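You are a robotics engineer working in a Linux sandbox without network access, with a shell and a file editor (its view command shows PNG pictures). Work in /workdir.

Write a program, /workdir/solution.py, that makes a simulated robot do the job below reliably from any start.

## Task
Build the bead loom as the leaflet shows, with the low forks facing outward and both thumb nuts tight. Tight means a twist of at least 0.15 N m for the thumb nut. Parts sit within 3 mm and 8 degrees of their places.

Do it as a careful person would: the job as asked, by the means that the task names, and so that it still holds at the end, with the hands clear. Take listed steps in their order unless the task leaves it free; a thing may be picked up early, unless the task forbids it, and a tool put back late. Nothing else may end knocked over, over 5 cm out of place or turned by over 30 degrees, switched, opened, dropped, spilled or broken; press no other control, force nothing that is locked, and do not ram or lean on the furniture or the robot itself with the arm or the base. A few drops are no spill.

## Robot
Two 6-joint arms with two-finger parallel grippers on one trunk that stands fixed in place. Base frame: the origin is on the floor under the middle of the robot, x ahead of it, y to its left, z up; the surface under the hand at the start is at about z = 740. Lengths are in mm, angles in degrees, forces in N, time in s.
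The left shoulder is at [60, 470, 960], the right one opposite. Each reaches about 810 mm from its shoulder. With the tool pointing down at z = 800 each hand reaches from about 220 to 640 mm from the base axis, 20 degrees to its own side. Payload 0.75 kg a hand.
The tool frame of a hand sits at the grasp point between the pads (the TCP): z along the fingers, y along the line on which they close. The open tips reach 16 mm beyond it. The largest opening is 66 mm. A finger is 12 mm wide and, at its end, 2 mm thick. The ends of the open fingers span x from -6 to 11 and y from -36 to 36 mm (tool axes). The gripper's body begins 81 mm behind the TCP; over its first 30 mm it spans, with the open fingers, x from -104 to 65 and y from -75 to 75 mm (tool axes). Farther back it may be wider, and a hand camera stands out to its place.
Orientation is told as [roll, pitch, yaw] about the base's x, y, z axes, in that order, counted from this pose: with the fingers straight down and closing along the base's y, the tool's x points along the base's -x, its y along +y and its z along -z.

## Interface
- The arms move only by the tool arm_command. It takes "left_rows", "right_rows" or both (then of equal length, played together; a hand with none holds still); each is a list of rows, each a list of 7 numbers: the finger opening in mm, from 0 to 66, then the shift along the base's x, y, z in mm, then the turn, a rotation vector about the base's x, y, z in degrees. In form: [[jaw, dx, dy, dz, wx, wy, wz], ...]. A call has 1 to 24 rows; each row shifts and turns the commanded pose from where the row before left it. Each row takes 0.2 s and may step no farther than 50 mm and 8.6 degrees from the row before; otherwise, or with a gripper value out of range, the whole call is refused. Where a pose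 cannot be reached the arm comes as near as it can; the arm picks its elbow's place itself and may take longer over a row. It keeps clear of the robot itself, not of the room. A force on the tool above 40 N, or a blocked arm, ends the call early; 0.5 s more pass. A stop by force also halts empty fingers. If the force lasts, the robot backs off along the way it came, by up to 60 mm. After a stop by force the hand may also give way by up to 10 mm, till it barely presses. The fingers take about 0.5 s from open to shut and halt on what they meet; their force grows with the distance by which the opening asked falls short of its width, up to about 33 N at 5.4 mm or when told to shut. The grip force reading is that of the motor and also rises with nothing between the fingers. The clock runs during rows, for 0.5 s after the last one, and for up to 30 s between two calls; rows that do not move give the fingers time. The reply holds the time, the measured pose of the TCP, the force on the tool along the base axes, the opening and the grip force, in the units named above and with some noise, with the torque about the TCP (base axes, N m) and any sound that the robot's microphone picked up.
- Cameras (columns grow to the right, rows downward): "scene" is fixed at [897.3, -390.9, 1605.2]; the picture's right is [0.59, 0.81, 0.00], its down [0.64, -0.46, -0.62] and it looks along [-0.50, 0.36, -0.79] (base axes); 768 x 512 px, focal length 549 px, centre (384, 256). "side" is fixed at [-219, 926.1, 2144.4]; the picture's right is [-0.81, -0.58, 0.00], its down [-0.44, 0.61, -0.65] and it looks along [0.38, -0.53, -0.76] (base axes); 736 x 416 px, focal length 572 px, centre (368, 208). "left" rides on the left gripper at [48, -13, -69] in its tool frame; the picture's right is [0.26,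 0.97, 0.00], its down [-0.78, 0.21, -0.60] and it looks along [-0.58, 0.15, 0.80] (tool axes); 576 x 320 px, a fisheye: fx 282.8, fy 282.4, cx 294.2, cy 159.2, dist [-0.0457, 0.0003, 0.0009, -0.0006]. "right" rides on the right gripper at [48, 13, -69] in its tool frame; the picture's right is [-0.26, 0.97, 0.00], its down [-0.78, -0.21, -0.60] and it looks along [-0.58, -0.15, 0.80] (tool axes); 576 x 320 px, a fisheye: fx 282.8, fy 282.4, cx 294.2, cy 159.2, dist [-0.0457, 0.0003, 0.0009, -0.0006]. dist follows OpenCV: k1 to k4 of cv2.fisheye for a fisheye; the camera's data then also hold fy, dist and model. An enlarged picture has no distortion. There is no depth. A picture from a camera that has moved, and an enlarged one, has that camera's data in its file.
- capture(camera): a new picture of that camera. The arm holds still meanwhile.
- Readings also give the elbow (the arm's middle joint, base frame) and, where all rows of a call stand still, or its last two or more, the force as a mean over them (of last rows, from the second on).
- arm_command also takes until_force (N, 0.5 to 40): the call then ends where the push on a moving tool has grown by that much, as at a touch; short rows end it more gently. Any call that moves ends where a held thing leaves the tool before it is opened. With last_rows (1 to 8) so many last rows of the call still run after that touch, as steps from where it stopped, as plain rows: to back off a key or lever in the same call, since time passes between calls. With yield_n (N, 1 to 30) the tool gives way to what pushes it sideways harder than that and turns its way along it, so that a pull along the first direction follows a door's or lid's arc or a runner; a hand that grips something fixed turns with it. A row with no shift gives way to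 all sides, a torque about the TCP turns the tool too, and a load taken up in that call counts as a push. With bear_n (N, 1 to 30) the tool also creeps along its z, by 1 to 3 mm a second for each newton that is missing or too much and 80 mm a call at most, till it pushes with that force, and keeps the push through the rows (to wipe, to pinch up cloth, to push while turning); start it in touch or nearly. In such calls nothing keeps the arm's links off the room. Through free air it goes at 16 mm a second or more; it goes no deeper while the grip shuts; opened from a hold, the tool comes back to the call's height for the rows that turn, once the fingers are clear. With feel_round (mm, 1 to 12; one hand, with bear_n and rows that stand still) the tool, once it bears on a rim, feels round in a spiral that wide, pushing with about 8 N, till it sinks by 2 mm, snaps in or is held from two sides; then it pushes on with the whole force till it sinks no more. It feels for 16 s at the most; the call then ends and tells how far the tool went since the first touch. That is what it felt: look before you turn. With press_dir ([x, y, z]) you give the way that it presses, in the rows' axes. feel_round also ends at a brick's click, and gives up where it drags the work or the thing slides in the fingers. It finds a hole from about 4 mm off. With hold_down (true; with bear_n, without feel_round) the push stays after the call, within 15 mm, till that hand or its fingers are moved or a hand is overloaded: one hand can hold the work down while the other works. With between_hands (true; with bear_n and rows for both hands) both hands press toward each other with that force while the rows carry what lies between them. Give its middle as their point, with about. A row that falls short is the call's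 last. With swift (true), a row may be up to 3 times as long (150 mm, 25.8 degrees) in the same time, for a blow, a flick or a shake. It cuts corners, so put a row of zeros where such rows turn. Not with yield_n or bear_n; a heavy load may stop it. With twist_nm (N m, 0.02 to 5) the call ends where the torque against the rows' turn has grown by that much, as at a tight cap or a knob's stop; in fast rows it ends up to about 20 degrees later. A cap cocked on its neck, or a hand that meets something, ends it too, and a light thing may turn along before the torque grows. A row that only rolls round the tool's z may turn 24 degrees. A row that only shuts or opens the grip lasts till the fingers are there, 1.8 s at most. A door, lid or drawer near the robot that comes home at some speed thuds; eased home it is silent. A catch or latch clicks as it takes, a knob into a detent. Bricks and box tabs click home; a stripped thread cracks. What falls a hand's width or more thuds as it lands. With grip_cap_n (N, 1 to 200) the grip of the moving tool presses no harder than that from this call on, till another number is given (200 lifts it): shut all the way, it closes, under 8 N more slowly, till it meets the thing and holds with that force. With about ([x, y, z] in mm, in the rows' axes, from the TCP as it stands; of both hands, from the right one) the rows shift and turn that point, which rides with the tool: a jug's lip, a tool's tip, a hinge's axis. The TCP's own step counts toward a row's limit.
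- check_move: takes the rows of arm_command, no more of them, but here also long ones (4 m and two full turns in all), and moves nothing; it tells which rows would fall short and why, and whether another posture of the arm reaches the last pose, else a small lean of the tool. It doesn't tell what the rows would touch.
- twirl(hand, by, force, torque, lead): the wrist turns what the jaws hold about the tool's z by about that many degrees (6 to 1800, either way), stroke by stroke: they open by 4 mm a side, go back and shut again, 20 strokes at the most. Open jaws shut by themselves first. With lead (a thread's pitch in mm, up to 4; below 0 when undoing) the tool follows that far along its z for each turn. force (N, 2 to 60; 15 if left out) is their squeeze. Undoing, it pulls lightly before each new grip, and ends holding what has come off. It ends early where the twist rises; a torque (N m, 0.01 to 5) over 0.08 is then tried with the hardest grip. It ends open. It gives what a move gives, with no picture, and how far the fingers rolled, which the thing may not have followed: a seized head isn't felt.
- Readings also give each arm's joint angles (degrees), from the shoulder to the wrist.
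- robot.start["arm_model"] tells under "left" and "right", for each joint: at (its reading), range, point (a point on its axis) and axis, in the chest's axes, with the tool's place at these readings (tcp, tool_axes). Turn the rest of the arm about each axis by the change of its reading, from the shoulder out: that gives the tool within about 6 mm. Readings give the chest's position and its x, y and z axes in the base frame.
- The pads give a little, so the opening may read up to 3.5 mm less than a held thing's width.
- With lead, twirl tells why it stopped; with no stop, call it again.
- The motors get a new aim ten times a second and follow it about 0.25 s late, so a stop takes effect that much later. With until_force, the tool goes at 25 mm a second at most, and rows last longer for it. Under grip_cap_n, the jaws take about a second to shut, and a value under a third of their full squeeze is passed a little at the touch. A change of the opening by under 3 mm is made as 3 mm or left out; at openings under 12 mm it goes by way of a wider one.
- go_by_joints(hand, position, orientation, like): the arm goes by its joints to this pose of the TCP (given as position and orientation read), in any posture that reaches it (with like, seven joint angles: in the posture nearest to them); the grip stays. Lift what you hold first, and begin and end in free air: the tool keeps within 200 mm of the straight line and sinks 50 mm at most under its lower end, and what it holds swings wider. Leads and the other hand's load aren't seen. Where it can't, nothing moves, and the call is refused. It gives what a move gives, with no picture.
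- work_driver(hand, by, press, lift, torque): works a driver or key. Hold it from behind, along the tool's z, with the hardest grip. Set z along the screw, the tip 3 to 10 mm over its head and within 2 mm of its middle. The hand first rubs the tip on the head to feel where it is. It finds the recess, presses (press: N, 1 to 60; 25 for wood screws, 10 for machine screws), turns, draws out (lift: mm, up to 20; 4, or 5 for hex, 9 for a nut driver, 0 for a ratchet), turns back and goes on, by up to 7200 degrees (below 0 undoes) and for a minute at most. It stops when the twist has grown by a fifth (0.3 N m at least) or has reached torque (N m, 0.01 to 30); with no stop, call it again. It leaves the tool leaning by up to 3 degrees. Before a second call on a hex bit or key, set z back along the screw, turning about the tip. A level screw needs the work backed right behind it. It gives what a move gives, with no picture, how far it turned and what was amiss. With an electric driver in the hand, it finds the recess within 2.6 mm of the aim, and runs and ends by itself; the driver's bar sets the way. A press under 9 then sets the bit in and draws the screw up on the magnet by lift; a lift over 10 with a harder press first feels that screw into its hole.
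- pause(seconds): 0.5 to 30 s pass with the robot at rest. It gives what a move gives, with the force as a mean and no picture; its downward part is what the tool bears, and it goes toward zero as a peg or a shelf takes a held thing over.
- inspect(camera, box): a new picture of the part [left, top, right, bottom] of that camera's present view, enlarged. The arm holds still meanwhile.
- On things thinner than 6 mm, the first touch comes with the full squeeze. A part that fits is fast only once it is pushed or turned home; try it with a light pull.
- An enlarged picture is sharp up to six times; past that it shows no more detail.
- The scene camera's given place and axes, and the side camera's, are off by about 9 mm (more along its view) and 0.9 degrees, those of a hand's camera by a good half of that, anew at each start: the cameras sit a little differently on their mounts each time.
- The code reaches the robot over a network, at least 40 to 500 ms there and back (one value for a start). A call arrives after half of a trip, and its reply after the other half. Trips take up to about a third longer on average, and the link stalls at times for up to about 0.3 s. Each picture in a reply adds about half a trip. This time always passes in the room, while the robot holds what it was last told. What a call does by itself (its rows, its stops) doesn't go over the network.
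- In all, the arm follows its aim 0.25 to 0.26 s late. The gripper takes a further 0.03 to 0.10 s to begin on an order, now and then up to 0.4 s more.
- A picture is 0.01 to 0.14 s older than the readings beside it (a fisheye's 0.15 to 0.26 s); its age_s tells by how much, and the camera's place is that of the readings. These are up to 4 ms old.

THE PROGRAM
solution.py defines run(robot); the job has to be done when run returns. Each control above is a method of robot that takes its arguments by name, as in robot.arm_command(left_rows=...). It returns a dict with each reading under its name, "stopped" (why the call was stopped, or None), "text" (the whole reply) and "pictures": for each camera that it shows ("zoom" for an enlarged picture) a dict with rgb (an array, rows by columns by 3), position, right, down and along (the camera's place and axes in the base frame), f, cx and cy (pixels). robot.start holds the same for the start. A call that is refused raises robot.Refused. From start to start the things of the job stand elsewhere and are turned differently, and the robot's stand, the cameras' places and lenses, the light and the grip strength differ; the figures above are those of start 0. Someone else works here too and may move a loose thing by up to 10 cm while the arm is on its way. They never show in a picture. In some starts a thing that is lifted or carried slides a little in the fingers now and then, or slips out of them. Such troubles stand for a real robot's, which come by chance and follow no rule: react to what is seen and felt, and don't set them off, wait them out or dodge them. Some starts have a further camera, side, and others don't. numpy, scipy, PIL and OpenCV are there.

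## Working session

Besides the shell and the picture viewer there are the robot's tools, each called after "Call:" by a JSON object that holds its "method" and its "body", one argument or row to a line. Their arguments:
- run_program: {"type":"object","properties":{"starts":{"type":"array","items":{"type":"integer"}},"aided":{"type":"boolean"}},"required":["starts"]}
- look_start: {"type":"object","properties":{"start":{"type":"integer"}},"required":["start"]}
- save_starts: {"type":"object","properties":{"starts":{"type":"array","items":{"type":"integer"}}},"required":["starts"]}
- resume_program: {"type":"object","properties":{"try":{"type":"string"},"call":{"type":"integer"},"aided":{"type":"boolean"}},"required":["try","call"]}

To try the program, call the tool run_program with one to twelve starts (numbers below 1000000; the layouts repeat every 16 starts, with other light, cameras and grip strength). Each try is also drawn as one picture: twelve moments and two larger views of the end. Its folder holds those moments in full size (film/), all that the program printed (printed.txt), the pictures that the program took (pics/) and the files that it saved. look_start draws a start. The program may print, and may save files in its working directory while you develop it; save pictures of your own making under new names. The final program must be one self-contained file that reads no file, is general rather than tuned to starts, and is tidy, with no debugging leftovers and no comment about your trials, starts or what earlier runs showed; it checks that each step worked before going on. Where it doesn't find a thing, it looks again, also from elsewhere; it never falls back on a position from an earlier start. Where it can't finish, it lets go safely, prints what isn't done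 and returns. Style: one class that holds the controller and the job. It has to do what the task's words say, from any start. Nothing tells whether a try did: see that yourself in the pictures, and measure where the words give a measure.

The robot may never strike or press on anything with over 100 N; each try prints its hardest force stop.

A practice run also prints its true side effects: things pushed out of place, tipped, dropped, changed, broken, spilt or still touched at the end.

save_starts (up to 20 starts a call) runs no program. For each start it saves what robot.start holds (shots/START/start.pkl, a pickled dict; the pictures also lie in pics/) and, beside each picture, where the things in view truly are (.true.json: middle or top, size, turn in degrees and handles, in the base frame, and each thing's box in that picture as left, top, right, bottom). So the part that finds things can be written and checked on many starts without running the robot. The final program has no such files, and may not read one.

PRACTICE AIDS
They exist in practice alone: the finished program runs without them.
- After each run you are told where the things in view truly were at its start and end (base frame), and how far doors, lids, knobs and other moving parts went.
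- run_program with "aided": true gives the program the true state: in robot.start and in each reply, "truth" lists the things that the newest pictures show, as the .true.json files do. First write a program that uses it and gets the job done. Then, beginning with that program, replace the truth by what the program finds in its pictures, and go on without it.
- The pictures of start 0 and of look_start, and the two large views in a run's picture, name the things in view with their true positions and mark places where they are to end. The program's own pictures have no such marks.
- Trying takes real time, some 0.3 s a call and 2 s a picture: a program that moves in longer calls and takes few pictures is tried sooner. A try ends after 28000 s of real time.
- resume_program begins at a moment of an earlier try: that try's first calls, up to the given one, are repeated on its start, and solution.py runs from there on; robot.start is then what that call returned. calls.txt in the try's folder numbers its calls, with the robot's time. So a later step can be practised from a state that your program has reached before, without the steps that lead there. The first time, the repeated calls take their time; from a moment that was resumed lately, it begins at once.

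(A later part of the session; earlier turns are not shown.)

```bash
cd /workdir; ls src; wc -l src/*; cat mk.sh; cat ed.py; cat src/a_head.py src/b_geom.py src/c_shapes.py
```

```text
a_head.py
b_geom.py
c_shapes.py
d_sight.py
e_plan.py
f_class.py
g_choose.py
h_skills.py
i_find.py
j_job.py
    11 src/a_head.py
   140 src/b_geom.py
   200 src/c_shapes.py
   259 src/d_sight.py
   235 src/e_plan.py
   451 src/f_class.py
   149 src/g_choose.py
   300 src/h_skills.py
   147 src/i_find.py
   150 src/j_job.py
  2042 total
cat /workdir/src/*.py > /workdir/build.py
def sub(f,a,b):
    f='/workdir/'+f; s=open(f).read(); assert s.count(a)==1,(f,a[:60],s.count(a)); open(f,'w').write(s.replace(a,b))
def between(f,a,z,b):
    """replace from the start of a up to (not including) z"""
    f='/workdir/'+f; s=open(f).read(); assert s.count(a)==1,(f,a,s.count(a)); i=s.index(a); j=len(s) if z is None else s.index(z,i+1); open(f,'w').write(s[:i]+b+s[j:])
B,C,D,E,F,G,H,I,J=['src/'+n+'.py' for n in('b_geom','c_shapes','d_sight','e_plan','f_class','g_choose','h_skills','i_find','j_job')]
"""Builds the bead loom of the leaflet with two soft arms and four cameras."""

import functools
import itertools
import math
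from types import SimpleNamespace as Record

import cv2
import numpy as np
from scipy.spatial import ConvexHull


# --------------------------------------------------------------------------- poses

UP = np.array([0.0, 0.0, 1.0])
TOOL_DOWN = np.diag([-1.0, 1.0, -1.0])
RADIAN = math.pi / 180


def rotation(vector):
    """Rotation matrix of a rotation vector in degrees."""
    return cv2.Rodrigues(np.asarray(vector, float) * RADIAN)[0]


def rotation_vector(matrix):
    return cv2.Rodrigues(np.ascontiguousarray(matrix))[0].ravel() / RADIAN


def about_x(angle):
    c, s = math.cos(angle * RADIAN), math.sin(angle * RADIAN)
    return np.array([[1, 0, 0], [0, c, -s], [0, s, c]])


def about_y(angle):
    c, s = math.cos(angle * RADIAN), math.sin(angle * RADIAN)
    return np.array([[c, 0, s], [0, 1, 0], [-s, 0, c]])


def about_z(angle):
    c, s = math.cos(angle * RADIAN), math.sin(angle * RADIAN)
    return np.array([[c, -s, 0], [s, c, 0], [0, 0, 1]])


def frame(position=(0, 0, 0), axes=None):
    pose = np.eye(4)
    pose[:3, 3] = position
    if axes is not None:
        pose[:3, :3] = axes
    return pose


def flat(x, y, z, yaw=0.0):
    return frame((x, y, z), about_z(yaw))


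def inverse(pose):
    return frame(-pose[:3, 3] @ pose[:3, :3], pose[:3, :3].T)


def carry(pose, points):
    return np.asarray(points, float) @ pose[:3, :3].T + pose[:3, 3]


def shifted(pose, shift):
    return frame(pose[:3, 3] + shift, pose[:3, :3])


def nudged(pose, twist):
    """The pose shifted by twist[:3] and turned about its own origin by twist[3:]."""
    return frame(pose[:3, 3] + twist[:3], rotation(twist[3:]) @ pose[:3, :3])


def twist_between(start, end):
    return np.r_[end[:3, 3] - start[:3, 3], rotation_vector(end[:3, :3] @ start[:3, :3].T)]


def length(vector):
    return float(np.linalg.norm(vector))


def unit(vectors):
    vectors = np.asarray(vectors, float)
    return vectors / np.maximum(np.linalg.norm(vectors, axis=-1, keepdims=True), 1e-9)


def angle_between(a, b):
    return math.acos(np.clip(unit(a) @ unit(b), -1, 1)) / RADIAN


def heading(vector):
    return math.atan2(vector[1], vector[0]) / RADIAN


def wrapped(angle):
    return (angle + 180) % 360 - 180


# --------------------------------------------------------------------------- arm geometry

JOINTS = [0, 1, 3, 4, 5, 6]


def arm_geometry(name, start):
    model = start["arm_model"][name]
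    points = np.array(model["point"]) + start["chest position"]
    upper = points[3] - points[1]
    return Record(
        name=name,
        side=1 if name == "right" else -1,
        shoulder=points[1],
        upper=length(upper),
        bend=math.copysign(angle_between(upper, UP), upper[0]) - model["at"][1],
        fore=length(points[5] - points[3]),
        hand=length(np.array(model["tcp"]) - model["point"][5]),
        limits=np.array(model["range"])[JOINTS].T,
    )


def skeleton(arm, q):
    """Elbow, wrist and tool pose at the joint angles q."""
    swing = about_z(arm.side * q[0])
    elbow = arm.shoulder + (swing @ about_y(q[1] + arm.bend))[:, 2] * arm.upper
    forearm = swing @ about_y(q[1] + q[2])
    wrist = elbow + forearm[:, 2] * arm.fore
    axes = forearm @ about_z(arm.side * q[3]) @ about_y(q[4]) @ about_z(arm.side * q[5])
    return elbow, wrist, frame(wrist + axes[:, 2] * arm.hand, axes)


def tool_pose(arm, q):
    return skeleton(arm, q)[2]


def joint_angles(arm, pose):
    """Elbow-up joint angles for one or many tool poses; beyond reach, those of the stretched arm."""
    x, y, z = (pose[..., :3, 3] - pose[..., :3, 2] * arm.hand - arm.shoulder).T
    knee = np.arccos(np.clip((x * x + y * y + z * z - arm.upper ** 2 - arm.fore ** 2) / (2 * arm.upper * arm.fore), -1, 1))
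    slope = np.arctan2(np.hypot(x, y), z) - np.arctan2(arm.fore * np.sin(knee), arm.upper + arm.fore * np.cos(knee))
    swing, pitch = np.arctan2(y, x), slope + knee
    east, north, up = np.moveaxis(pose[..., :3, :3].T, 1, 0)
    outward, across = east * np.cos(swing) + north * np.sin(swing), north * np.cos(swing) - east * np.sin(swing)
    below, along = outward * np.cos(pitch) - up * np.sin(pitch), outward * np.sin(pitch) + up * np.cos(pitch)
    angles = np.array([swing, slope, knee, np.arctan2(across[2], below[2]), np.arccos(np.clip(along[2], -1, 1)),
                       np.arctan2(along[1], -along[0])]).T / RADIAN
    return angles * (arm.side, 1, 1, arm.side, 1, arm.side) + (0, -arm.bend, arm.bend, 0, 0, 0)


def jacobian(arm, q):
    """Tool twist (mm, degrees) per degree of each joint."""
    pose = tool_pose(arm, q)
    return np.array([twist_between(pose, tool_pose(arm, q + step)) for step in np.eye(6) * 0.05]).T / 0.05



# --------------------------------------------------------------------------- shapes

TABLE = 740.0
PLATE = 20.0
BLOCK = 18.0
STUD_TOP = 67.0
STUDS = {"teal": (-68, -62), "red": (-2, -62)}
RECESS = (66, -60)
RECESS_DEPTH = 7.0
MORTISES = [(122, 80), (122, -20), (-122, 80), (-122, -20)]
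SOCKETS = [(48, 36), (48, -36), (-48, 36), (-48, -36)]
NOTCHES = [(-75, 21), (25, 21), (-25, 19), (75, 19)]
TENON = 14.0
SPOOL_HEIGHT = 35.8
NUT_FOOT = 56.0
LOW_FORK = (16.6, 30.7)
HIGH_FORK = (-13.3, 66.5)


def line(start, end, pitch):
    """Points along an edge, each followed by the edge's direction."""
    start, end = np.asarray(start, float), np.asarray(end, float)
    count = max(1, round(length(end - start) / pitch))
    points = start + np.outer((np.arange(count) + 0.5) / count, end - start)
    return np.c_[points, np.tile(unit(end - start), (count, 1))]


def chain(corners, pitch):
    return np.vstack([line(a, b, pitch) for a, b in zip(corners, corners[1:])])


def rectangle(x, y, z, half_x, half_y, pitch):
    return chain([(x + a * half_x, y + b * half_y, z) for a, b in ((1, 1), (-1, 1), (-1, -1), (1, -1), (1, 1))], pitch)


def ring(x, y, z, radius, pitch):
    angles = np.linspace(0, 2 * math.pi, max(10, round(2 * math.pi * radius / pitch)), endpoint=False)
    cos, sin = np.cos(angles), np.sin(angles)
    return np.c_[x + radius * cos, y + radius * sin, z + 0 * cos, -sin, cos, 0 * cos]


def hull(corners, shrink=0.25):
    """The planes that bound a convex solid."""
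    planes = np.unique(ConvexHull(np.asarray(corners, float)).equations.round(4), axis=0)
    return planes + (0, 0, 0, shrink)


def cuboid(low, high):
    return hull(list(itertools.product(*zip(low, high))))


def drum(x, y, low, high, radius):
    return hull(np.vstack([ring(x, y, z, radius, radius / 3.5)[:, :3] for z in (low, high)]), 0.1)


def rod(start, end, radius):
    return np.array(start, float), np.array(end, float), radius


def bulk(x, y, low, high, half_x, half_y, radius=0.0):
    """A box with rounded upright edges that the hand has to keep clear of."""
    return x, y, (low + high) / 2, half_x, half_y, (high - low) / 2, radius


def shape_of(edges, solids, bulks=(), rods=(), pitch=2.0):
    edges = np.vstack(edges)
    middle = (edges[:, :3].min(0) + edges[:, :3].max(0)) / 2
    return Record(edges=edges, solids=list(solids), bulks=np.array(bulks, float), rods=list(rods), pitch=pitch,
                  middle=middle, radius=np.linalg.norm(edges[:, :3] - middle, axis=1).max(), outlines={})


def base_shape():
    edges = [rectangle(0, 0, PLATE, 160, 95, 6), ring(*RECESS, PLATE, 22.1, 4)]
    edges += [rectangle(x, y, PLATE, 13.25, 6.25, 3) for x, y in MORTISES]
    studs = STUDS.values()
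    return shape_of(edges, [cuboid((-160, -95, 0), (160, 95, PLATE))] + [drum(x, y, PLATE, STUD_TOP, 2.7) for x, y in studs],
                    [bulk(0, 0, 0, PLATE, 160, 95)] + [bulk(x, y, PLATE, STUD_TOP, 0, 0, 3) for x, y in studs],
                    [rod((x, y, PLATE + 4), (x, y, STUD_TOP - 2), 2.85) for x, y in studs], 4)


def block_shape():
    edges = [rectangle(0, 0, BLOCK, 95, 60, 5), rectangle(0, 0, 0, 95, 60, 7)]
    return shape_of(edges, [cuboid((-95, -60, 0), (95, 60, BLOCK))], [bulk(0, 0, 0, BLOCK, 95, 60)])


def cradle_shape():
    spans = ((-100, -81.2), (-68.8, -29), (-21, 18.8), (31.2, 71), (79, 100))
    edges = [rectangle((a + b) / 2, y, 22, (b - a) / 2, 5, 5) for a, b in spans for y in (-52, 52)]
    edges += [line((x, -47, 6), (x, 47, 6), 5) for x in (-100, 100)] + [line((-100, y, 0), (100, y, 0), 7) for y in (-62, 62)]
    solids = [cuboid((-100, -62, 0), (100, 62, 6))] + [cuboid((-100, y - 5, 0), (100, y + 5, 20)) for y in (-52, 52)]
    return shape_of(edges, solids, [bulk(0, 0, 0, 6, 100, 62)] + [bulk(0, y, 0, 22, 100, 5) for y in (-52, 52)])


def spool_shape():
    top = SPOOL_HEIGHT
    circles = ((top, 17.1), (top - 3, 16.8), (3, 16.1), (0, 16.7))
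    edges = [ring(0, 0, z, radius, 2) for z, radius in circles] + [ring(0, 0, top - 1, 3.7, 1)]
    solids = [drum(0, 0, 0, top - 1.2, 15.9), drum(0, 0, top - 3, top - 1.2, 16.6), drum(0, 0, 0, 3, 16.6)]
    return shape_of(edges, solids, [bulk(0, 0, 0, top, 0, 0, 17)], [rod((0, 0, 4), (0, 0, top - 4), 16.1)], 1.5)


def nut_shape():
    edges = [ring(0, 0, 13, 11.4, 1.5), ring(0, 0, 13, 3.1, 1), ring(0, 0, 4, 11.6, 2)]
    return shape_of(edges, [drum(0, 0, 4, 11.5, 11.5), drum(0, 0, 4, 13, 11)], [bulk(0, 0, 0, 13, 0, 0, 12)],
                    [rod((0, 0, 5), (0, 0, 11), 11.9)], 1.5)


def cup_shape():
    edges = [ring(0, 0, 28, 21.2, 2), ring(0, 0, 28, 18, 2), ring(0, 0, 1.2, 21, 3)]
    return shape_of(edges, [drum(0, 0, 1, 28, 20.9)], [bulk(0, 0, 0, 28, 0, 0, 21.5)], [rod((0, 0, 3), (0, 0, 26), 21)])


def upright_shape():
    """Its origin is at the root of the tenon, and its x points to the low fork."""
    runs = [[(-24, 0), (-24, 75.5)], [(-22, 77.3), (-18.6, 77.3)], [(-16.6, 75), (-16.6, 67)], [(-10, 67), (-10, 75)],
            [(-8, 77.3), (-4, 77.3)], [(-2, 75.5), (-2, 64.5), (8, 41.5)], [(11.3, 39), (11.3, 31)],
            [(12.9, 27.2), (16.6, 25.7), (20.3, 27.2)], [(22, 31), (22, 39)], [(24, 41.3), (29.5, 41.3)],
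            [(32, 38.5), (32, 0), (13, 0)], [(-13, 0), (-24, 0)], [(13, -1), (13, -13)], [(12, -14), (-12, -14)],
            [(-13, -13), (-13, -1)]]
    edges = [chain([(x, y, z) for x, z in run], 2.5) for run in runs for y in (-6, 6)]
    crossings = ((-24, 0), (32, 0), (-23.4, 76.8), (-2.6, 76.8), (31.2, 40.4), (23.5, 41.3), (-18.3, 77.3), (-8.3, 77.3),
                 (12.5, -13.5), (-12.5, -13.5))
    edges += [line((x, -5, z), (x, 5, z), 2) for x, z in crossings]
    pieces = ([(-24, 0), (32, 0), (32, 25.7), (-24, 25.7)], [(-24, 20), (11.3, 20), (11.3, 34), (-2, 64), (-24, 64)],
              [(22, 20), (32, 20), (32, 39), (29.5, 41), (24, 41), (22, 39)], [(-13, -14), (13, -14), (13, 5), (-13, 5)],
              [(-24, 60), (-16.6, 60), (-16.6, 75), (-18.6, 77), (-22, 77), (-24, 75)],
              [(-10, 60), (-2, 60), (-2, 75), (-4, 77), (-8, 77), (-10, 75)])
    solids = [hull([(x, y, z) for x, z in piece for y in (-6, 6)]) for piece in pieces]
    return shape_of(edges, solids, [bulk(4, 0, -TENON, 42, 28, 6), bulk(-11, 0, 42, 78, 13, 6)])


def shaft_shape(radius, half, pin):
    """A roller or a spring bar along y: a body between two pins."""
    lay = frame(axes=about_x(90))
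    circles = [ring(0, 0, side * z, size, 1.5) for side in (-1, 1) for z, size in ((half, radius - 0.5), (60.5, pin))]
    rods = [rod((0, 1 - half, 0), (0, half - 1, 0), radius)] + [rod((0, side * (half + 2), 0), (0, side * 60, 0), pin)
                                                                for side in (-1, 1)]
    solids = placed([drum(0, 0, -half, half, radius - 0.6), drum(0, 0, -60.5, 60.5, pin - 0.1)], lay)
    return shape_of([moved_edges(edges, lay) for edges in circles], solids,
                    [bulk(0, 0, -radius, radius, radius, half), bulk(0, 0, -pin, pin, pin, 61)], rods)


def moved_edges(edges, pose):
    return np.c_[carry(pose, edges[:, :3]), edges[:, 3:] @ pose[:3, :3].T]


def placed(solids, pose):
    back = inverse(pose)
    return [planes @ back for planes in solids]


def assembly(members):
    """One shape made of (shape, pose) pairs."""
    return shape_of([moved_edges(shape.edges, pose) for shape, pose in members],
                    [solid for shape, pose in members for solid in placed(shape.solids, pose)],
                    rods=[(*carry(pose, (a, b)), radius) for shape, pose in members for a, b, radius in shape.rods],
                    pitch=members[0][0].pitch)


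FINGER_SECTIONS = ((16, -2.1, 7.8, 0, 1.5), (-40, -23, 19, 5.7, 25), (-50, -27, 30, 7, 27), (-62, -27, 30, 7, 27),
                   (-85, -20, 20, 7, 27))
HAND_BOXES = (((-24, -76, -112), (24, 76, -81)), ((-32, -32, -200), (30, 32, -112)), ((-104, -23, -135), (-50, 23, -84)),
              ((-60, -23, -150), (-20, 23, -115)))


def finger_corners(opening, side):
    """Per cross-section of a finger, from the tip back, its four corners in the tool frame."""
    return np.array([[(x, side * (y + opening / 2), z) for x, y in ((x0, y0), (x1, y0), (x1, y1), (x0, y1))]
                     for z, x0, x1, y0, y1 in FINGER_SECTIONS])


def finger_shape(opening):
    """The straight edges that the fingers show to their own camera."""
    runs = (((8, 1.5, 16), (13.8, 14.3, -13)), ((6.2, 0, 16.2), (-1.2, -0.1, 15.8)), ((-2.1, 0, 15), (-25.4, 6.5, -48)))
    return shape_of([line(*[(x, side * (y + opening / 2), z) for x, y, z in run], 1.2) for run in runs for side in (-1, 1)], [])


@functools.lru_cache(maxsize=None)
def hand_solids(opening):
    fingers = [finger_corners(opening, side) for side in (-1, 1)]
    return ([hull(part.reshape(-1, 3), -0.7) for finger in fingers for part in (finger[:2], finger[1:])]
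            + [cuboid(*box) for box in HAND_BOXES])


@functools.lru_cache(maxsize=None)
def hand_points(opening, side):
    """Points all over the hand and its camera, but for the very fingertips, in the tool frame."""
    points = [chain(corners, 7)[:, :3] for finger in (-1, 1) for corners in finger_corners(opening, finger).swapaxes(0, 1)]
    for low, high in HAND_BOXES + (((40, 13 * side - 13, -96), (66, 13 * side + 13, -66)),):
        grid = np.array(list(itertools.product(*[np.linspace(a, b, round((b - a) / 16) + 1) for a, b in zip(low, high)])))
        points.append(grid[((grid == low) | (grid == high)).any(1)])
    return np.vstack(points)


@functools.lru_cache(maxsize=None)
def hand_corners(side):
    points = hand_points(28, side)
    return points[ConvexHull(points).vertices]
```

```bash
cd /workdir; cat src/d_sight.py src/e_plan.py
```

```text
# --------------------------------------------------------------------------- seeing

FAINT = 0.02


def camera_pose(picture):
    left, _, right = np.linalg.svd(np.array([picture["right"], picture["down"], picture["along"]], float).T)
    return frame(picture["position"], left @ right)


def view_of(picture):
    """A picture in logarithmic colours, so that an edge counts the same in light and shade."""
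    image = cv2.GaussianBlur(np.log(picture["rgb"].astype(np.float32) + 25), (0, 0), 0.7)
    centre = np.array([picture["cx"], picture["cy"]]) - 0.5
    return Record(image=image, pose=camera_pose(picture), f=picture["f"], centre=centre, spreads=[])


def project(view, points):
    local = (points - view.pose[:3, 3]) @ view.pose[:3, :3]
    return local[..., :2] / np.maximum(local[..., 2:], 1e-3) * view.f + view.centre


def inside(view, pixels, border=3):
    return ((pixels > border) & (pixels < np.array(view.image.shape[1::-1]) - border)).all(-1)


def sample(image, pixels):
    grid = pixels.reshape(len(pixels), -1, 2).astype(np.float32)
    values = cv2.remap(image, grid, None, cv2.INTER_LINEAR, borderMode=cv2.BORDER_REPLICATE)
    return values.reshape(pixels.shape[:-1] + image.shape[2:])


def hidden(points, eye, solids):
    """Which points lie behind one of the convex solids, each an array of planes."""
    result = np.zeros(len(points), bool)
    for planes in solids:
        near = points @ planes[:, :3].T + planes[:, 3]
        far = planes[:, :3] @ eye + planes[:, 3]
        cross = near / np.where(abs(near - far) < 1e-9, 1e-9, near - far)
        enter = np.where(near > far, cross, 0).max(1)
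        leave = np.where(near <= far, cross, 1).min(1)
        result |= np.maximum(enter, 0) < np.minimum(leave, 1)
    return result


def edges_toward(shape, eye):
    """The shape's edges together with the outlines that its round faces show to an eye."""
    pieces = [shape.edges]
    for start, end, radius in shape.rods:
        axis = unit(end - start)
        across = eye - start - axis * ((eye - start) @ axis)
        part = min(radius / max(length(across), 1e-6), 1)
        for side in (-1, 1):
            offset = radius * (part * unit(across) + side * math.sqrt(1 - part ** 2) * np.cross(axis, unit(across)))
            pieces.append(line(start + offset, end + offset, shape.pitch))
    return np.vstack(pieces)


def contours(view, shape, pose, blockers):
    """The points and directions, in the shape's frame, of the edges that the view can show."""
    eye = carry(inverse(pose), view.pose[:3, 3])
    edges = edges_toward(shape, eye)
    edges = edges[inside(view, project(view, carry(pose, edges[:, :3])))]
    edges = edges[~hidden(edges[:, :3], eye, shape.solids + placed(blockers, inverse(pose)))]
    edges = edges[np.unique(project(view, carry(pose, edges[:, :3])) // 3 @ (1, 1000), return_index=True)[1]]
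    return edges[:, :3], edges[:, 3:]


def imaged(view, pose, points, tangents):
    """Pixels and unit normals of edge points."""
    pixels = project(view, carry(pose, points))
    along = unit(project(view, carry(pose, points + 0.1 * tangents)) - pixels)
    return pixels, along[:, ::-1] * (1, -1)


def edge_profiles(view, pixels, normals, reach):
    """How clearly an edge runs across each normal, at each whole pixel from -reach to reach."""
    along = normals[:, ::-1] * (1, -1)
    grid = (pixels[:, None, None] + normals[:, None, None] * np.arange(-reach - 2, reach + 3)[:, None, None]
            + along[:, None, None] * np.array([-1.5, 0, 1.5])[:, None])
    colours = sample(view.image, grid)
    across = np.linalg.norm((colours[:, 2:] - colours[:, :-2]).mean(2), axis=-1) / 2
    lengthwise = np.linalg.norm(colours[:, 1:-1, 2] - colours[:, 1:-1, 0], axis=-1) / 3
    return across, across ** 2 / (across ** 2 + 4 * lengthwise ** 2 + FAINT ** 2)


def edge_offsets(view, pixels, normals, width):
    """For each point the offset of the likeliest edge within about width pixels, and its clearness."""
    reach = int(2.5 * width) + 2
    strength, clearness = edge_profiles(view, pixels, normals, reach)
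    before, middle, after = strength[:, :-2], strength[:, 1:-1], strength[:, 2:]
    peak = (middle > before) & (middle >= after)
    offsets = np.arange(-reach, reach + 1) + np.where(
        peak, (after - before) / np.maximum(2 * (2 * middle - before - after), 1e-9), 0)
    merit = peak * clearness[:, 1:-1] * np.exp(-0.5 * (offsets / width) ** 2)
    rank = merit * np.minimum(middle, 0.15) ** 0.5
    best = np.arange(len(pixels)), rank.argmax(1)
    return offsets[best], merit[best]


def edge_slopes(view, pose, points, normals):
    """Pixels that each point moves along its normal for a unit twist of the pose."""
    arms = points @ pose[:3, :3].T
    local = (arms + pose[:3, 3] - view.pose[:3, 3]) @ view.pose[:3, :3]
    depth = local[:, 2:]
    slopes = np.c_[normals, -(normals * local[:, :2]).sum(1, keepdims=True) / depth] * view.f / depth
    slopes = slopes @ view.pose[:3, :3].T
    return np.c_[slopes, np.cross(arms, slopes) * RADIAN]


def refine(view, shape, pose, expected, doubt, blockers=(), width=4.0):
    """Draws the shape's edges onto those of the view; doubt is the covariance about the expected pose."""
    prior = np.linalg.inv(doubt)
    found = Record(pose=pose, start=expected, weight=np.zeros((6, 6)), score=0.0, count=0)
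    for step in range(12):
        if step % 4 == 0:
            points, tangents = contours(view, shape, pose, blockers)
        if len(points) < 8:
            return found
        pixels, normals = imaged(view, pose, points, tangents)
        offsets, merit = edge_offsets(view, pixels, normals, width)
        slopes = edge_slopes(view, pose, points, normals)
        weight = slopes.T * merit / (0.7 * width) ** 2
        change = np.linalg.solve(weight @ slopes + prior, weight @ offsets + prior @ twist_between(pose, expected))
        pose, width = nudged(pose, change), max(1.2, width * 0.78)
    trust = min(1.0, 80 / len(points))
    return Record(pose=pose, start=expected, weight=weight @ slopes * trust, score=float(merit.mean()), count=len(points))


def edge_field(image):
    """Per pixel a complex number: its size tells how clear an edge is, its angle twice the edge's normal."""
    across, down = (cv2.Sobel(image, cv2.CV_32F, *order, scale=1 / 8) for order in ((1, 0), (0, 1)))
    doubled = ((across + 1j * down) ** 2).sum(-1)
    return doubled / ((across ** 2 + down ** 2).sum(-1) + FAINT ** 2)


def spread_edges(view, level):
    """For eight directions, how near each pixel of the halved view lies to an edge; each level looks twice as far."""
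    if not view.spreads:
        field = edge_field(view.image)
        sharp = [np.maximum((field * np.exp(-0.25j * math.pi * k)).real, 0).astype(np.float32) ** 2 for k in range(8)]
        view.spreads.append(np.array([cv2.pyrDown(cv2.dilate(layer, np.ones((3, 3)))) for layer in sharp]))
    while len(view.spreads) <= level:
        size = 2 ** len(view.spreads) + 1
        disc = cv2.getStructuringElement(cv2.MORPH_ELLIPSE, (size, size))
        view.spreads.append(np.array([cv2.blur(cv2.dilate(layer, disc), (size, size)) for layer in view.spreads[-1]]))
    return view.spreads[level]


def guesses(view, shape, expected, doubt, blockers):
    """The most promising poses within the doubt, from a swarm that draws together step by step."""
    points, tangents = contours(view, shape, expected, blockers)
    if len(points) < 8:
        return []
    chance = np.random.default_rng(0)
    some = chance.permutation(len(points))[:140]
    pixels, normals = imaged(view, expected, points[some], tangents[some])
    slopes = np.stack([edge_slopes(view, expected, points[some], 0 * normals + axis) for axis in np.eye(2)], 1)
    root = np.linalg.cholesky(doubt)
    slopes = slopes @ root
    layers = np.round(np.arctan2(normals[:, 1], normals[:, 0]) * 8 / math.pi).astype(int) % 8
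    moves, ways = np.linalg.eigh(np.einsum("nij,nik->jk", slopes, slopes) / len(some))
    moves = np.sqrt(np.maximum(moves, 1e-6))
    swarm = chance.normal(size=(2500, 6)) * 1.3
    for level in [*range(int(np.clip(math.log2(length(moves) / 4), 0, 3)), -1, -1), 0]:
        nearness = spread_edges(view, level)
        spots = np.rint((pixels + np.einsum("nij,kj->kni", slopes, swarm)) / 2).astype(int)
        spots = np.clip(spots, 0, np.array(nearness.shape[:0:-1]) - 1)
        merit = nearness[layers, spots[..., 1], spots[..., 0]].mean(1) - 0.003 * (swarm ** 2).sum(1)
        leaders = swarm[distinct((swarm @ ways) * moves, merit, 2.0 * 2 ** level, 12)]
        steps = chance.normal(size=(len(leaders), 120, 6)) * np.minimum(1.6 * 2 ** level / moves, 0.6)
        swarm = np.vstack([leaders, (leaders[:, None] + steps @ ways.T).reshape(-1, 6)])
    return [nudged(expected, root @ twist) for twist in leaders[:4]]


def distinct(places, merit, apart, count):
    """Indices of the best places that lie apart from each other."""
    merit, chosen = np.array(merit, float), []
    while len(chosen) < count and np.isfinite(merit.max()):
        chosen.append(int(merit.argmax()))
        merit[np.linalg.norm(places - places[chosen[-1]], axis=1) < apart] = -np.inf
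    return chosen


def credit(fit):
    """A fit's score, which counts less where only a few edges are in view."""
    return fit.score * min(fit.count, 40) / 40


def locate(view, shape, expected, doubt, blockers=()):
    """The pose within the doubt at which the shape fits the view best."""
    prior = np.linalg.inv(doubt)

    def merit(fit):
        twist = twist_between(expected, fit.pose)
        return credit(fit) - 0.003 * twist @ prior @ twist

    starts = [expected] + guesses(view, shape, expected, doubt, blockers)
    return max((refine(view, shape, pose, expected, doubt, blockers) for pose in starts), key=merit)


def outline(shape, way):
    """An even sample of the edges that the shape shows to an eye in this direction."""
    if way not in shape.outlines:
        eye = shape.middle + unit(way) * (200 + 2 * shape.radius)
        edges = edges_toward(shape, eye)
        edges = edges[~hidden(edges[:, :3], eye, shape.solids)]
        edges = edges[np.unique(np.cross(edges[:, :3], unit(way)) // 1.5, axis=0, return_index=True)[1]]
        count = 60 if shape.radius < 70 else 160
        shape.outlines[way] = edges[np.linspace(0, len(edges) - 1, count).round().astype(int)]
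    return shape.outlines[way]


def sweep(view, shape, stances, places, step):
    """How well the shape's edges meet those of the view, at each of some neighbouring places in each stance."""
    centre, eye, axes = places.mean(0), view.pose[:3, 3], stances[:, :3, :3]
    ways = np.rint(5 * unit(eye - centre) @ axes).astype(int)
    edges = np.array([outline(shape, tuple(way)) for way in ways.tolist()])
    points = edges[..., :3] @ axes.swapaxes(1, 2) + stances[:, None, :3, 3]
    along = project(view, centre + points + edges[..., 3:] @ axes.swapaxes(1, 2)) - project(view, centre + points)
    layers = np.rint(np.arctan2(-along[..., 0], along[..., 1]) * 8 / math.pi).astype(np.int32) % 8
    nearness = spread_edges(view, int(np.clip(round(math.log2(step * view.f / length(eye - centre) / 4)), 0, 3)))
    nearness = np.pad(nearness - 0.5 * nearness.mean(0), ((0, 0), (1, 1), (1, 1)), constant_values=0.15)
    _, rows, columns = nearness.shape
    x, y, z = np.moveaxis(points @ view.pose[:3, :3], -1, 0).astype(np.float32)
    merits = []
    for dx, dy, dz in ((places - eye) @ view.pose[:3, :3]).tolist():
        scale = float(view.f / 2) / np.maximum(z + dz, 1)
        column = np.clip((x + dx) * scale + float(view.centre[0] / 2 + 1.5), 0, columns - 1).astype(np.int32)
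        row = np.clip((y + dy) * scale + float(view.centre[1] / 2 + 1.5), 0, rows - 1).astype(np.int32)
        merits.append(nearness.take((layers * rows + row) * columns + column).mean(1))
    return np.array(merits)


def proposals(view, shape, stances, places, step, count):
    """The likeliest poses of the shape, in one of the stances at one of the places."""
    tile = max(0.3 * length(places.mean(0) - view.pose[:3, 3]), shape.radius)
    tiles = places[:, :2] // tile @ (1, 1000)
    merits = np.zeros((len(places), len(stances)))
    for number in np.unique(tiles):
        merits[tiles == number] = sweep(view, shape, stances, places[tiles == number], step)
    best = np.argsort(-merits, axis=None)[:60 * count]
    poses = [shifted(stances[index % len(stances)], places[index // len(stances)]) for index in best]
    marks = np.array([carry(pose, shape.middle + np.eye(3) * shape.radius).ravel() for pose in poses])
    return [poses[index] for index in distinct(marks, merits.flat[best], 4 * step, count)]


def thread_colour(view, pose):
    """The colour of the thread on a spool at this pose."""
    facing = unit(carry(inverse(pose), view.pose[:3, 3]) * (1, 1, 0))
    points = carry(pose, [about_z(angle) @ facing * 16 + UP * height for angle in (-30, 0, 30) for height in (10, 16, 22)])
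    red, green, _ = np.median(sample(view.image, project(view, points)), 0)
    return "teal" if green - red > 0.1 else "red" if red - green > 0.4 else None


def spread(*deviations):
    return np.diag(np.array(deviations, float) ** 2)


# --------------------------------------------------------------------------- grips and room

NUT_OFFSET = 2.5
TRUNK_FRONT, TRUNK_TOP = 190.0, 845.0


def grip(point, spin, lean, back, width, cost=0.0):
    """A way to hold a part at a point: spun about the part's z, and leaning about the line on which the fingers close."""
    axes = about_z(spin) @ about_y(lean) @ TOOL_DOWN
    return Record(pose=frame(point - axes[:, 2] * back, axes), width=width, cost=cost + min(lean ** 2 / 900, 4), lean=lean)


def round_grips(low, top, width):
    """Grips across a round part from all sides; from above, the fingertips come down to the low height."""
    grips = []
    for lean in range(-171, 181, 9):
        slant = min(abs(lean), 180 - abs(lean))
        height = low + min(slant, 45) / 45 * (top / 2 + 1.5 - low)
        grips.append(grip((0, 0, height if abs(lean) <= 90 else top - height), 0, lean, 16 - min(slant, 45) / 6, width))
        grips[-1].pose = grips[-1].pose @ frame((-NUT_OFFSET, 0, 0))
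    return grips


def upright_grips():
    grips = []
    for lean, spin in itertools.product(range(-135, 136, 9), (0, 180)):
        if abs(lean) <= 45:
            grips += [grip((-10, 0, 46), spin, lean, 11, 12, 0.8), grip((4, 0, 26), spin + 90, lean, 9, 56, 1.5)]
        if abs(lean) >= 36:
            grips.append(grip((4, 0, 24), spin + 90, lean, 14, 56, 2.5))
        grips.append(grip((0, 0, 20), spin, lean, 12, 12))
    return grips


def shaft_grips(width):
    choices = [(0, 9 if width > 15 else 11, 0), (0, 13.5, 1.5), (-26, 12, 3), (26, 12, 3)]
    return [grip((0, along, 0), 90, lean, back, width, cost) for lean in range(-40, 41, 10) for along, back, cost in choices]


def handle_grips():
    """Shut fingertips in a mortise."""
    return [Record(pose=frame(axes=axes) @ frame((-2.8, 0, -7)), width=0, cost=(lean / 22) ** 2)
            for lean in (0, 10, 20, 30) for way in range(0, 360, 30 if lean else 360) for spin in (0, 180)
            for axes in [rotation(about_z(way)[:, 0] * lean) @ about_z(spin) @ TOOL_DOWN]]


def kind(shape, rests, grips=(), axis=None, turns=(np.eye(4),), sure=0.5):
    """A sort of thing: its shape, the poses in which it rests on a flat top (the right way up first), its grips, the
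    axis about which it is round, the turns that leave it the same, and the least score of a true sighting."""
    corners = abs(shape.bulks[:, :3]) + shape.bulks[:, 3:6]
    size = (np.linalg.norm(corners[:, :2], axis=1) + shape.bulks[:, 6]).max()
    rests = [frame(np.r_[-(axes @ shape.middle)[:2] * (tilt != 0), height], axes)
             for roll, tilt, height in rests for axes in [about_y(tilt) @ about_z(roll)]]
    return Record(shape=shape, rests=rests, grips=sorted(grips, key=lambda hold: hold.cost), axis=axis, turns=turns,
                  sure=sure, size=size)


def kinds():
    spins = [flat(0, 0, 0, angle) for angle in range(0, 360, 15)]
    rolls = [frame(axes=about_y(angle) @ about_z(end)) for angle in range(0, 360, 9) for end in (0, 180)]
    level = (0, 0, 0)
    return {
        "base": kind(base_shape(), [level]),
        "block": kind(block_shape(), [level]),
        "cradle": kind(cradle_shape(), [level], sure=0.4),
        "spool": kind(spool_shape(), [level, (0, 90, 16.7)], round_grips(12, SPOOL_HEIGHT, 33), 2, spins, 0.4),
        "nut": kind(nut_shape(), [level, (0, 90, 11.6), (0, 180, 13)], round_grips(3, 13, 24), 2, spins, 0.4),
        "cup": kind(cup_shape(), [level, (0, 90, 21), (0, 180, 28)], round_grips(12, 28, 42), 2, spins, 0.4),
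        "upright": kind(upright_shape(), [(0, 0, TENON), (90, 90, 6), (-90, 90, 6), (180, 90, 24), (0, 90, 32)],
                        upright_grips(), sure=0.45),
        "roller": kind(shaft_shape(10.8, 42.5, 5), [(0, 0, 10.8)], shaft_grips(22), 1, rolls, 0.35),
        "bar": kind(shaft_shape(6, 42, 2.5), [(0, 0, 6)], shaft_grips(12), 1, rolls, 0.3),
    }


def yaws(sort, rest, step):
    """The turns about the vertical that tell a resting thing apart."""
    if sort.axis is not None and abs(rest[2, sort.axis]) > 0.99:
        return [0.0]
    return np.arange(0, 180 if sort.axis == 1 else 360, step)


def tumbles(sort):
    """Poses over the origin in which a part that has fallen may lean on other things."""
    heights = (np.arange(180) + 0.5) / 90 - 1
    stances = []
    for number, height in enumerate(heights):
        for spin in range(0, 360, 15) if sort.axis is None else [0]:
            axes = about_z(137.508 * number) @ about_y(math.acos(height) / RADIAN) @ about_z(spin)
            axes = axes @ about_x(90) if sort.axis == 1 else axes
            stances.append(frame(np.r_[-(axes @ sort.shape.middle)[:2], -(sort.shape.edges[:, :3] @ axes[2]).min()], axes))
    return stances


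def seat(sort, pose, depth, colour=None):
    """A place on the base for a sort of part, which goes in by this depth."""
    return Record(sort=sort, pose=pose, depth=depth, colour=colour, thing=None)


def leaflet_steps():
    """The seats on the base, step by step."""
    def shafts(sort, fork, depth):
        return [seat(sort, flat(end * (122 + fork[0]), 30, PLATE + fork[1]), depth) for end in (1, -1)]

    return [
        [seat("spool", flat(*stud, PLATE), STUD_TOP - PLATE, colour) for colour, stud in STUDS.items()],
        [seat("nut", flat(*stud, NUT_FOOT), STUD_TOP - NUT_FOOT) for stud in STUDS.values()],
        [seat("cup", flat(*RECESS, PLATE - RECESS_DEPTH), RECESS_DEPTH)],
        [seat("upright", flat(x, y, PLATE, 0 if x > 0 else 180), TENON) for x, y in MORTISES],
        shafts("roller", LOW_FORK, 21.0),
        shafts("bar", HIGH_FORK, 16.5),
    ]


def distances(points, bulks):
    """For each point the distance to the nearest bulk, below zero inside one."""
    beyond = abs(points[..., None, :] - bulks[:, :3]) - bulks[:, 3:6]
    sideways = np.linalg.norm(np.maximum(beyond[..., :2], 0), axis=-1) + np.minimum(beyond[..., :2].max(-1), 0) - bulks[:, 6]
    outside = np.hypot(np.maximum(sideways, 0), np.maximum(beyond[..., 2], 0))
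    return (outside + np.minimum(np.maximum(sideways, beyond[..., 2]), 0)).min(-1)


def least_distance(points, obstacles):
    """The distance from the points to the nearest obstacle, as far as it is under 40 mm."""
    least = 40.0
    for place, sort in obstacles:
        near = points[np.linalg.norm(points - carry(place, sort.shape.middle), axis=1) < sort.shape.radius + 40]
        if len(near):
            least = min(least, distances(carry(inverse(place), near), sort.shape.bulks).min())
    return least


def trunk_distance(points):
    return np.maximum(points[:, 0] - TRUNK_FRONT, points[:, 2] - TRUNK_TOP).min()


def reach_strain(arm, wrists):
    """What it costs to hold the wrist at these places: nothing well within reach, OUT_OF_REACH and more beyond it."""
    offset = np.asarray(wrists) - arm.shoulder
    spare = arm.upper + arm.fore - np.linalg.norm(offset, axis=-1) - np.maximum(-offset[..., 2] - 10, 0) * 0.35
    return np.where(spare > 13, np.maximum(65 - spare, 0) ** 2 / 1200, OUT_OF_REACH + (13 - spare) * 0.15)


def strain(arm, pose):
    """What it costs to hold the tool at one or many poses: reach, joint limits and a straight wrist count."""
    cost, q = reach_strain(arm, pose[..., :3, 3] - pose[..., :3, 2] * arm.hand), joint_angles(arm, pose)
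    spare = np.minimum(q - arm.limits[0], arm.limits[1] - q)
    roll, bend, spin = q[..., 3], q[..., 4], q[..., 5]
    barred = (cost >= OUT_OF_REACH) | (spare < (0, 2.5, 2.5, 10, 10, 10)).any(-1) | (bend < 12) | (abs(roll) > 110)
    return np.where(barred, np.inf, cost + (np.maximum(35 - bend, 0) / 20) ** 2 + (spin / 300) ** 2 + (roll / 100) ** 2)


def grip_costs(arm, places, grips, turns):
    """Per place, grip and turn of a part onto itself, what the grip costs as far as the arm and the table decide it."""
    tools = np.array(places)[:, None, None] @ np.array(turns) @ np.array([hold.pose for hold in grips])[:, None]
    costs, steep = np.full(tools.shape[:3], np.inf), tools[..., 2, 2] < -0.5
    tools, corners = tools[steep], hand_corners(arm.side)
    low = (tools[:, 2, :3] @ corners.T).min(1, initial=0) + tools[:, 2, 3] < TABLE - 2
    costs[steep] = np.where(low, np.inf, strain(arm, tools) + (np.arccos(np.minimum(-tools[:, 2, 2], 1)) / RADIAN / 42) ** 2)
    return costs + np.array([hold.cost / 2 for hold in grips])[:, None]


def cheapest_path(costs, tolls, ends):
    """The cheapest way from place 0 to one of the end places, as (place, grip) pairs: taken up, set down, and so on.

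    costs holds a row for each place and a column for each grip; the toll of a place is paid for setting down there."""
    values = np.where(ends, tolls, np.inf)
    while True:
        onward = costs + values[:, None]
        totals = costs + onward.min(0)
        better = np.where(ends, values, totals.min(1) + tolls)
        if np.array_equal(better, values):
            break
        values = better
    path, place = [], 0
    while not ends[place] and totals[place].min() < np.inf:
        hold = totals[place].argmin()
        path += [(place, hold), (onward[:, hold].argmin(), hold)]
        place = path[-1][0]
    return path, totals[0].min()


def within_reach(arm, pose):
    wrist = pose[:3, 3] - pose[:3, 2] * arm.hand - arm.shoulder
    return shifted(pose, unit(wrist) * min(arm.upper + arm.fore - 11 - length(wrist), 0))


# --------------------------------------------------------------------------- sliding the base

OUT_OF_REACH = 8.0
PASS_ON = 3.0
SLIDING_RADIUS = 150.0
STRIDE = 10.0


def spun(stands, points):
    """Per stand (x, y, yaw) of the base, where points of the base lie over the table."""
    turn = np.exp(1j * RADIAN * stands[..., 2:])
    place = stands[..., :1] + 1j * stands[..., 1:2] + turn * (points[:, 0] + 1j * points[:, 1])
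    return np.stack([place.real, place.imag, TABLE + points[:, 2] + 0 * place.real], -1)


def gaps(stands, points):
    """Per stand of the base, how far points on the table lie outside its outline."""
    local = (points[:, 0] - stands[..., :1] + 1j * (points[:, 1] - stands[..., 1:2])) * np.exp(-1j * RADIAN * stands[..., 2:])
    x, y = abs(local.real) - 160, abs(local.imag) - 95
    return np.hypot(np.maximum(x, 0), np.maximum(y, 0)) + np.minimum(np.maximum(x, y), 0)


def slid(stand, handle, ways, count):
    """The stands that the base passes while a point of it is drawn along each of the ways."""
    stands, track = np.tile(stand, (len(ways), 1)), []
    for _ in range(count):
        lever = spun(stands, handle[None])[:, 0, :2] - stands[:, :2]
        across = lever[:, ::-1] * (-1, 1)
        turn = (across * ways).sum(1, keepdims=True) * STRIDE / (SLIDING_RADIUS ** 2 + handle[:2] @ handle[:2])
        stands = stands + np.c_[ways * STRIDE - across * turn, turn / RADIAN]
        track.append(stands)
    return np.stack(track, 1)


def wrist_places(arm, pose, grips, turns):
    """Where the wrist may be to hold a part at a pose, and what each choice costs."""
    choices = {}
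    for hold, turn in itertools.product(grips, turns):
        tool = pose @ turn @ hold.pose
        lean = angle_between(tool[:3, 2], -UP)
        if lean < 38:
            wrist = tool[:3, 3] - tool[:3, 2] * arm.hand
            key, cost = tuple(np.round(wrist[:2] / 35)), hold.cost + (lean / 30) ** 2
            choices[key] = min(choices.get(key, (np.inf,)), (cost, *wrist))
    choices = np.array(list(choices.values()))
    return choices[:, 1:], choices[:, 0]
```

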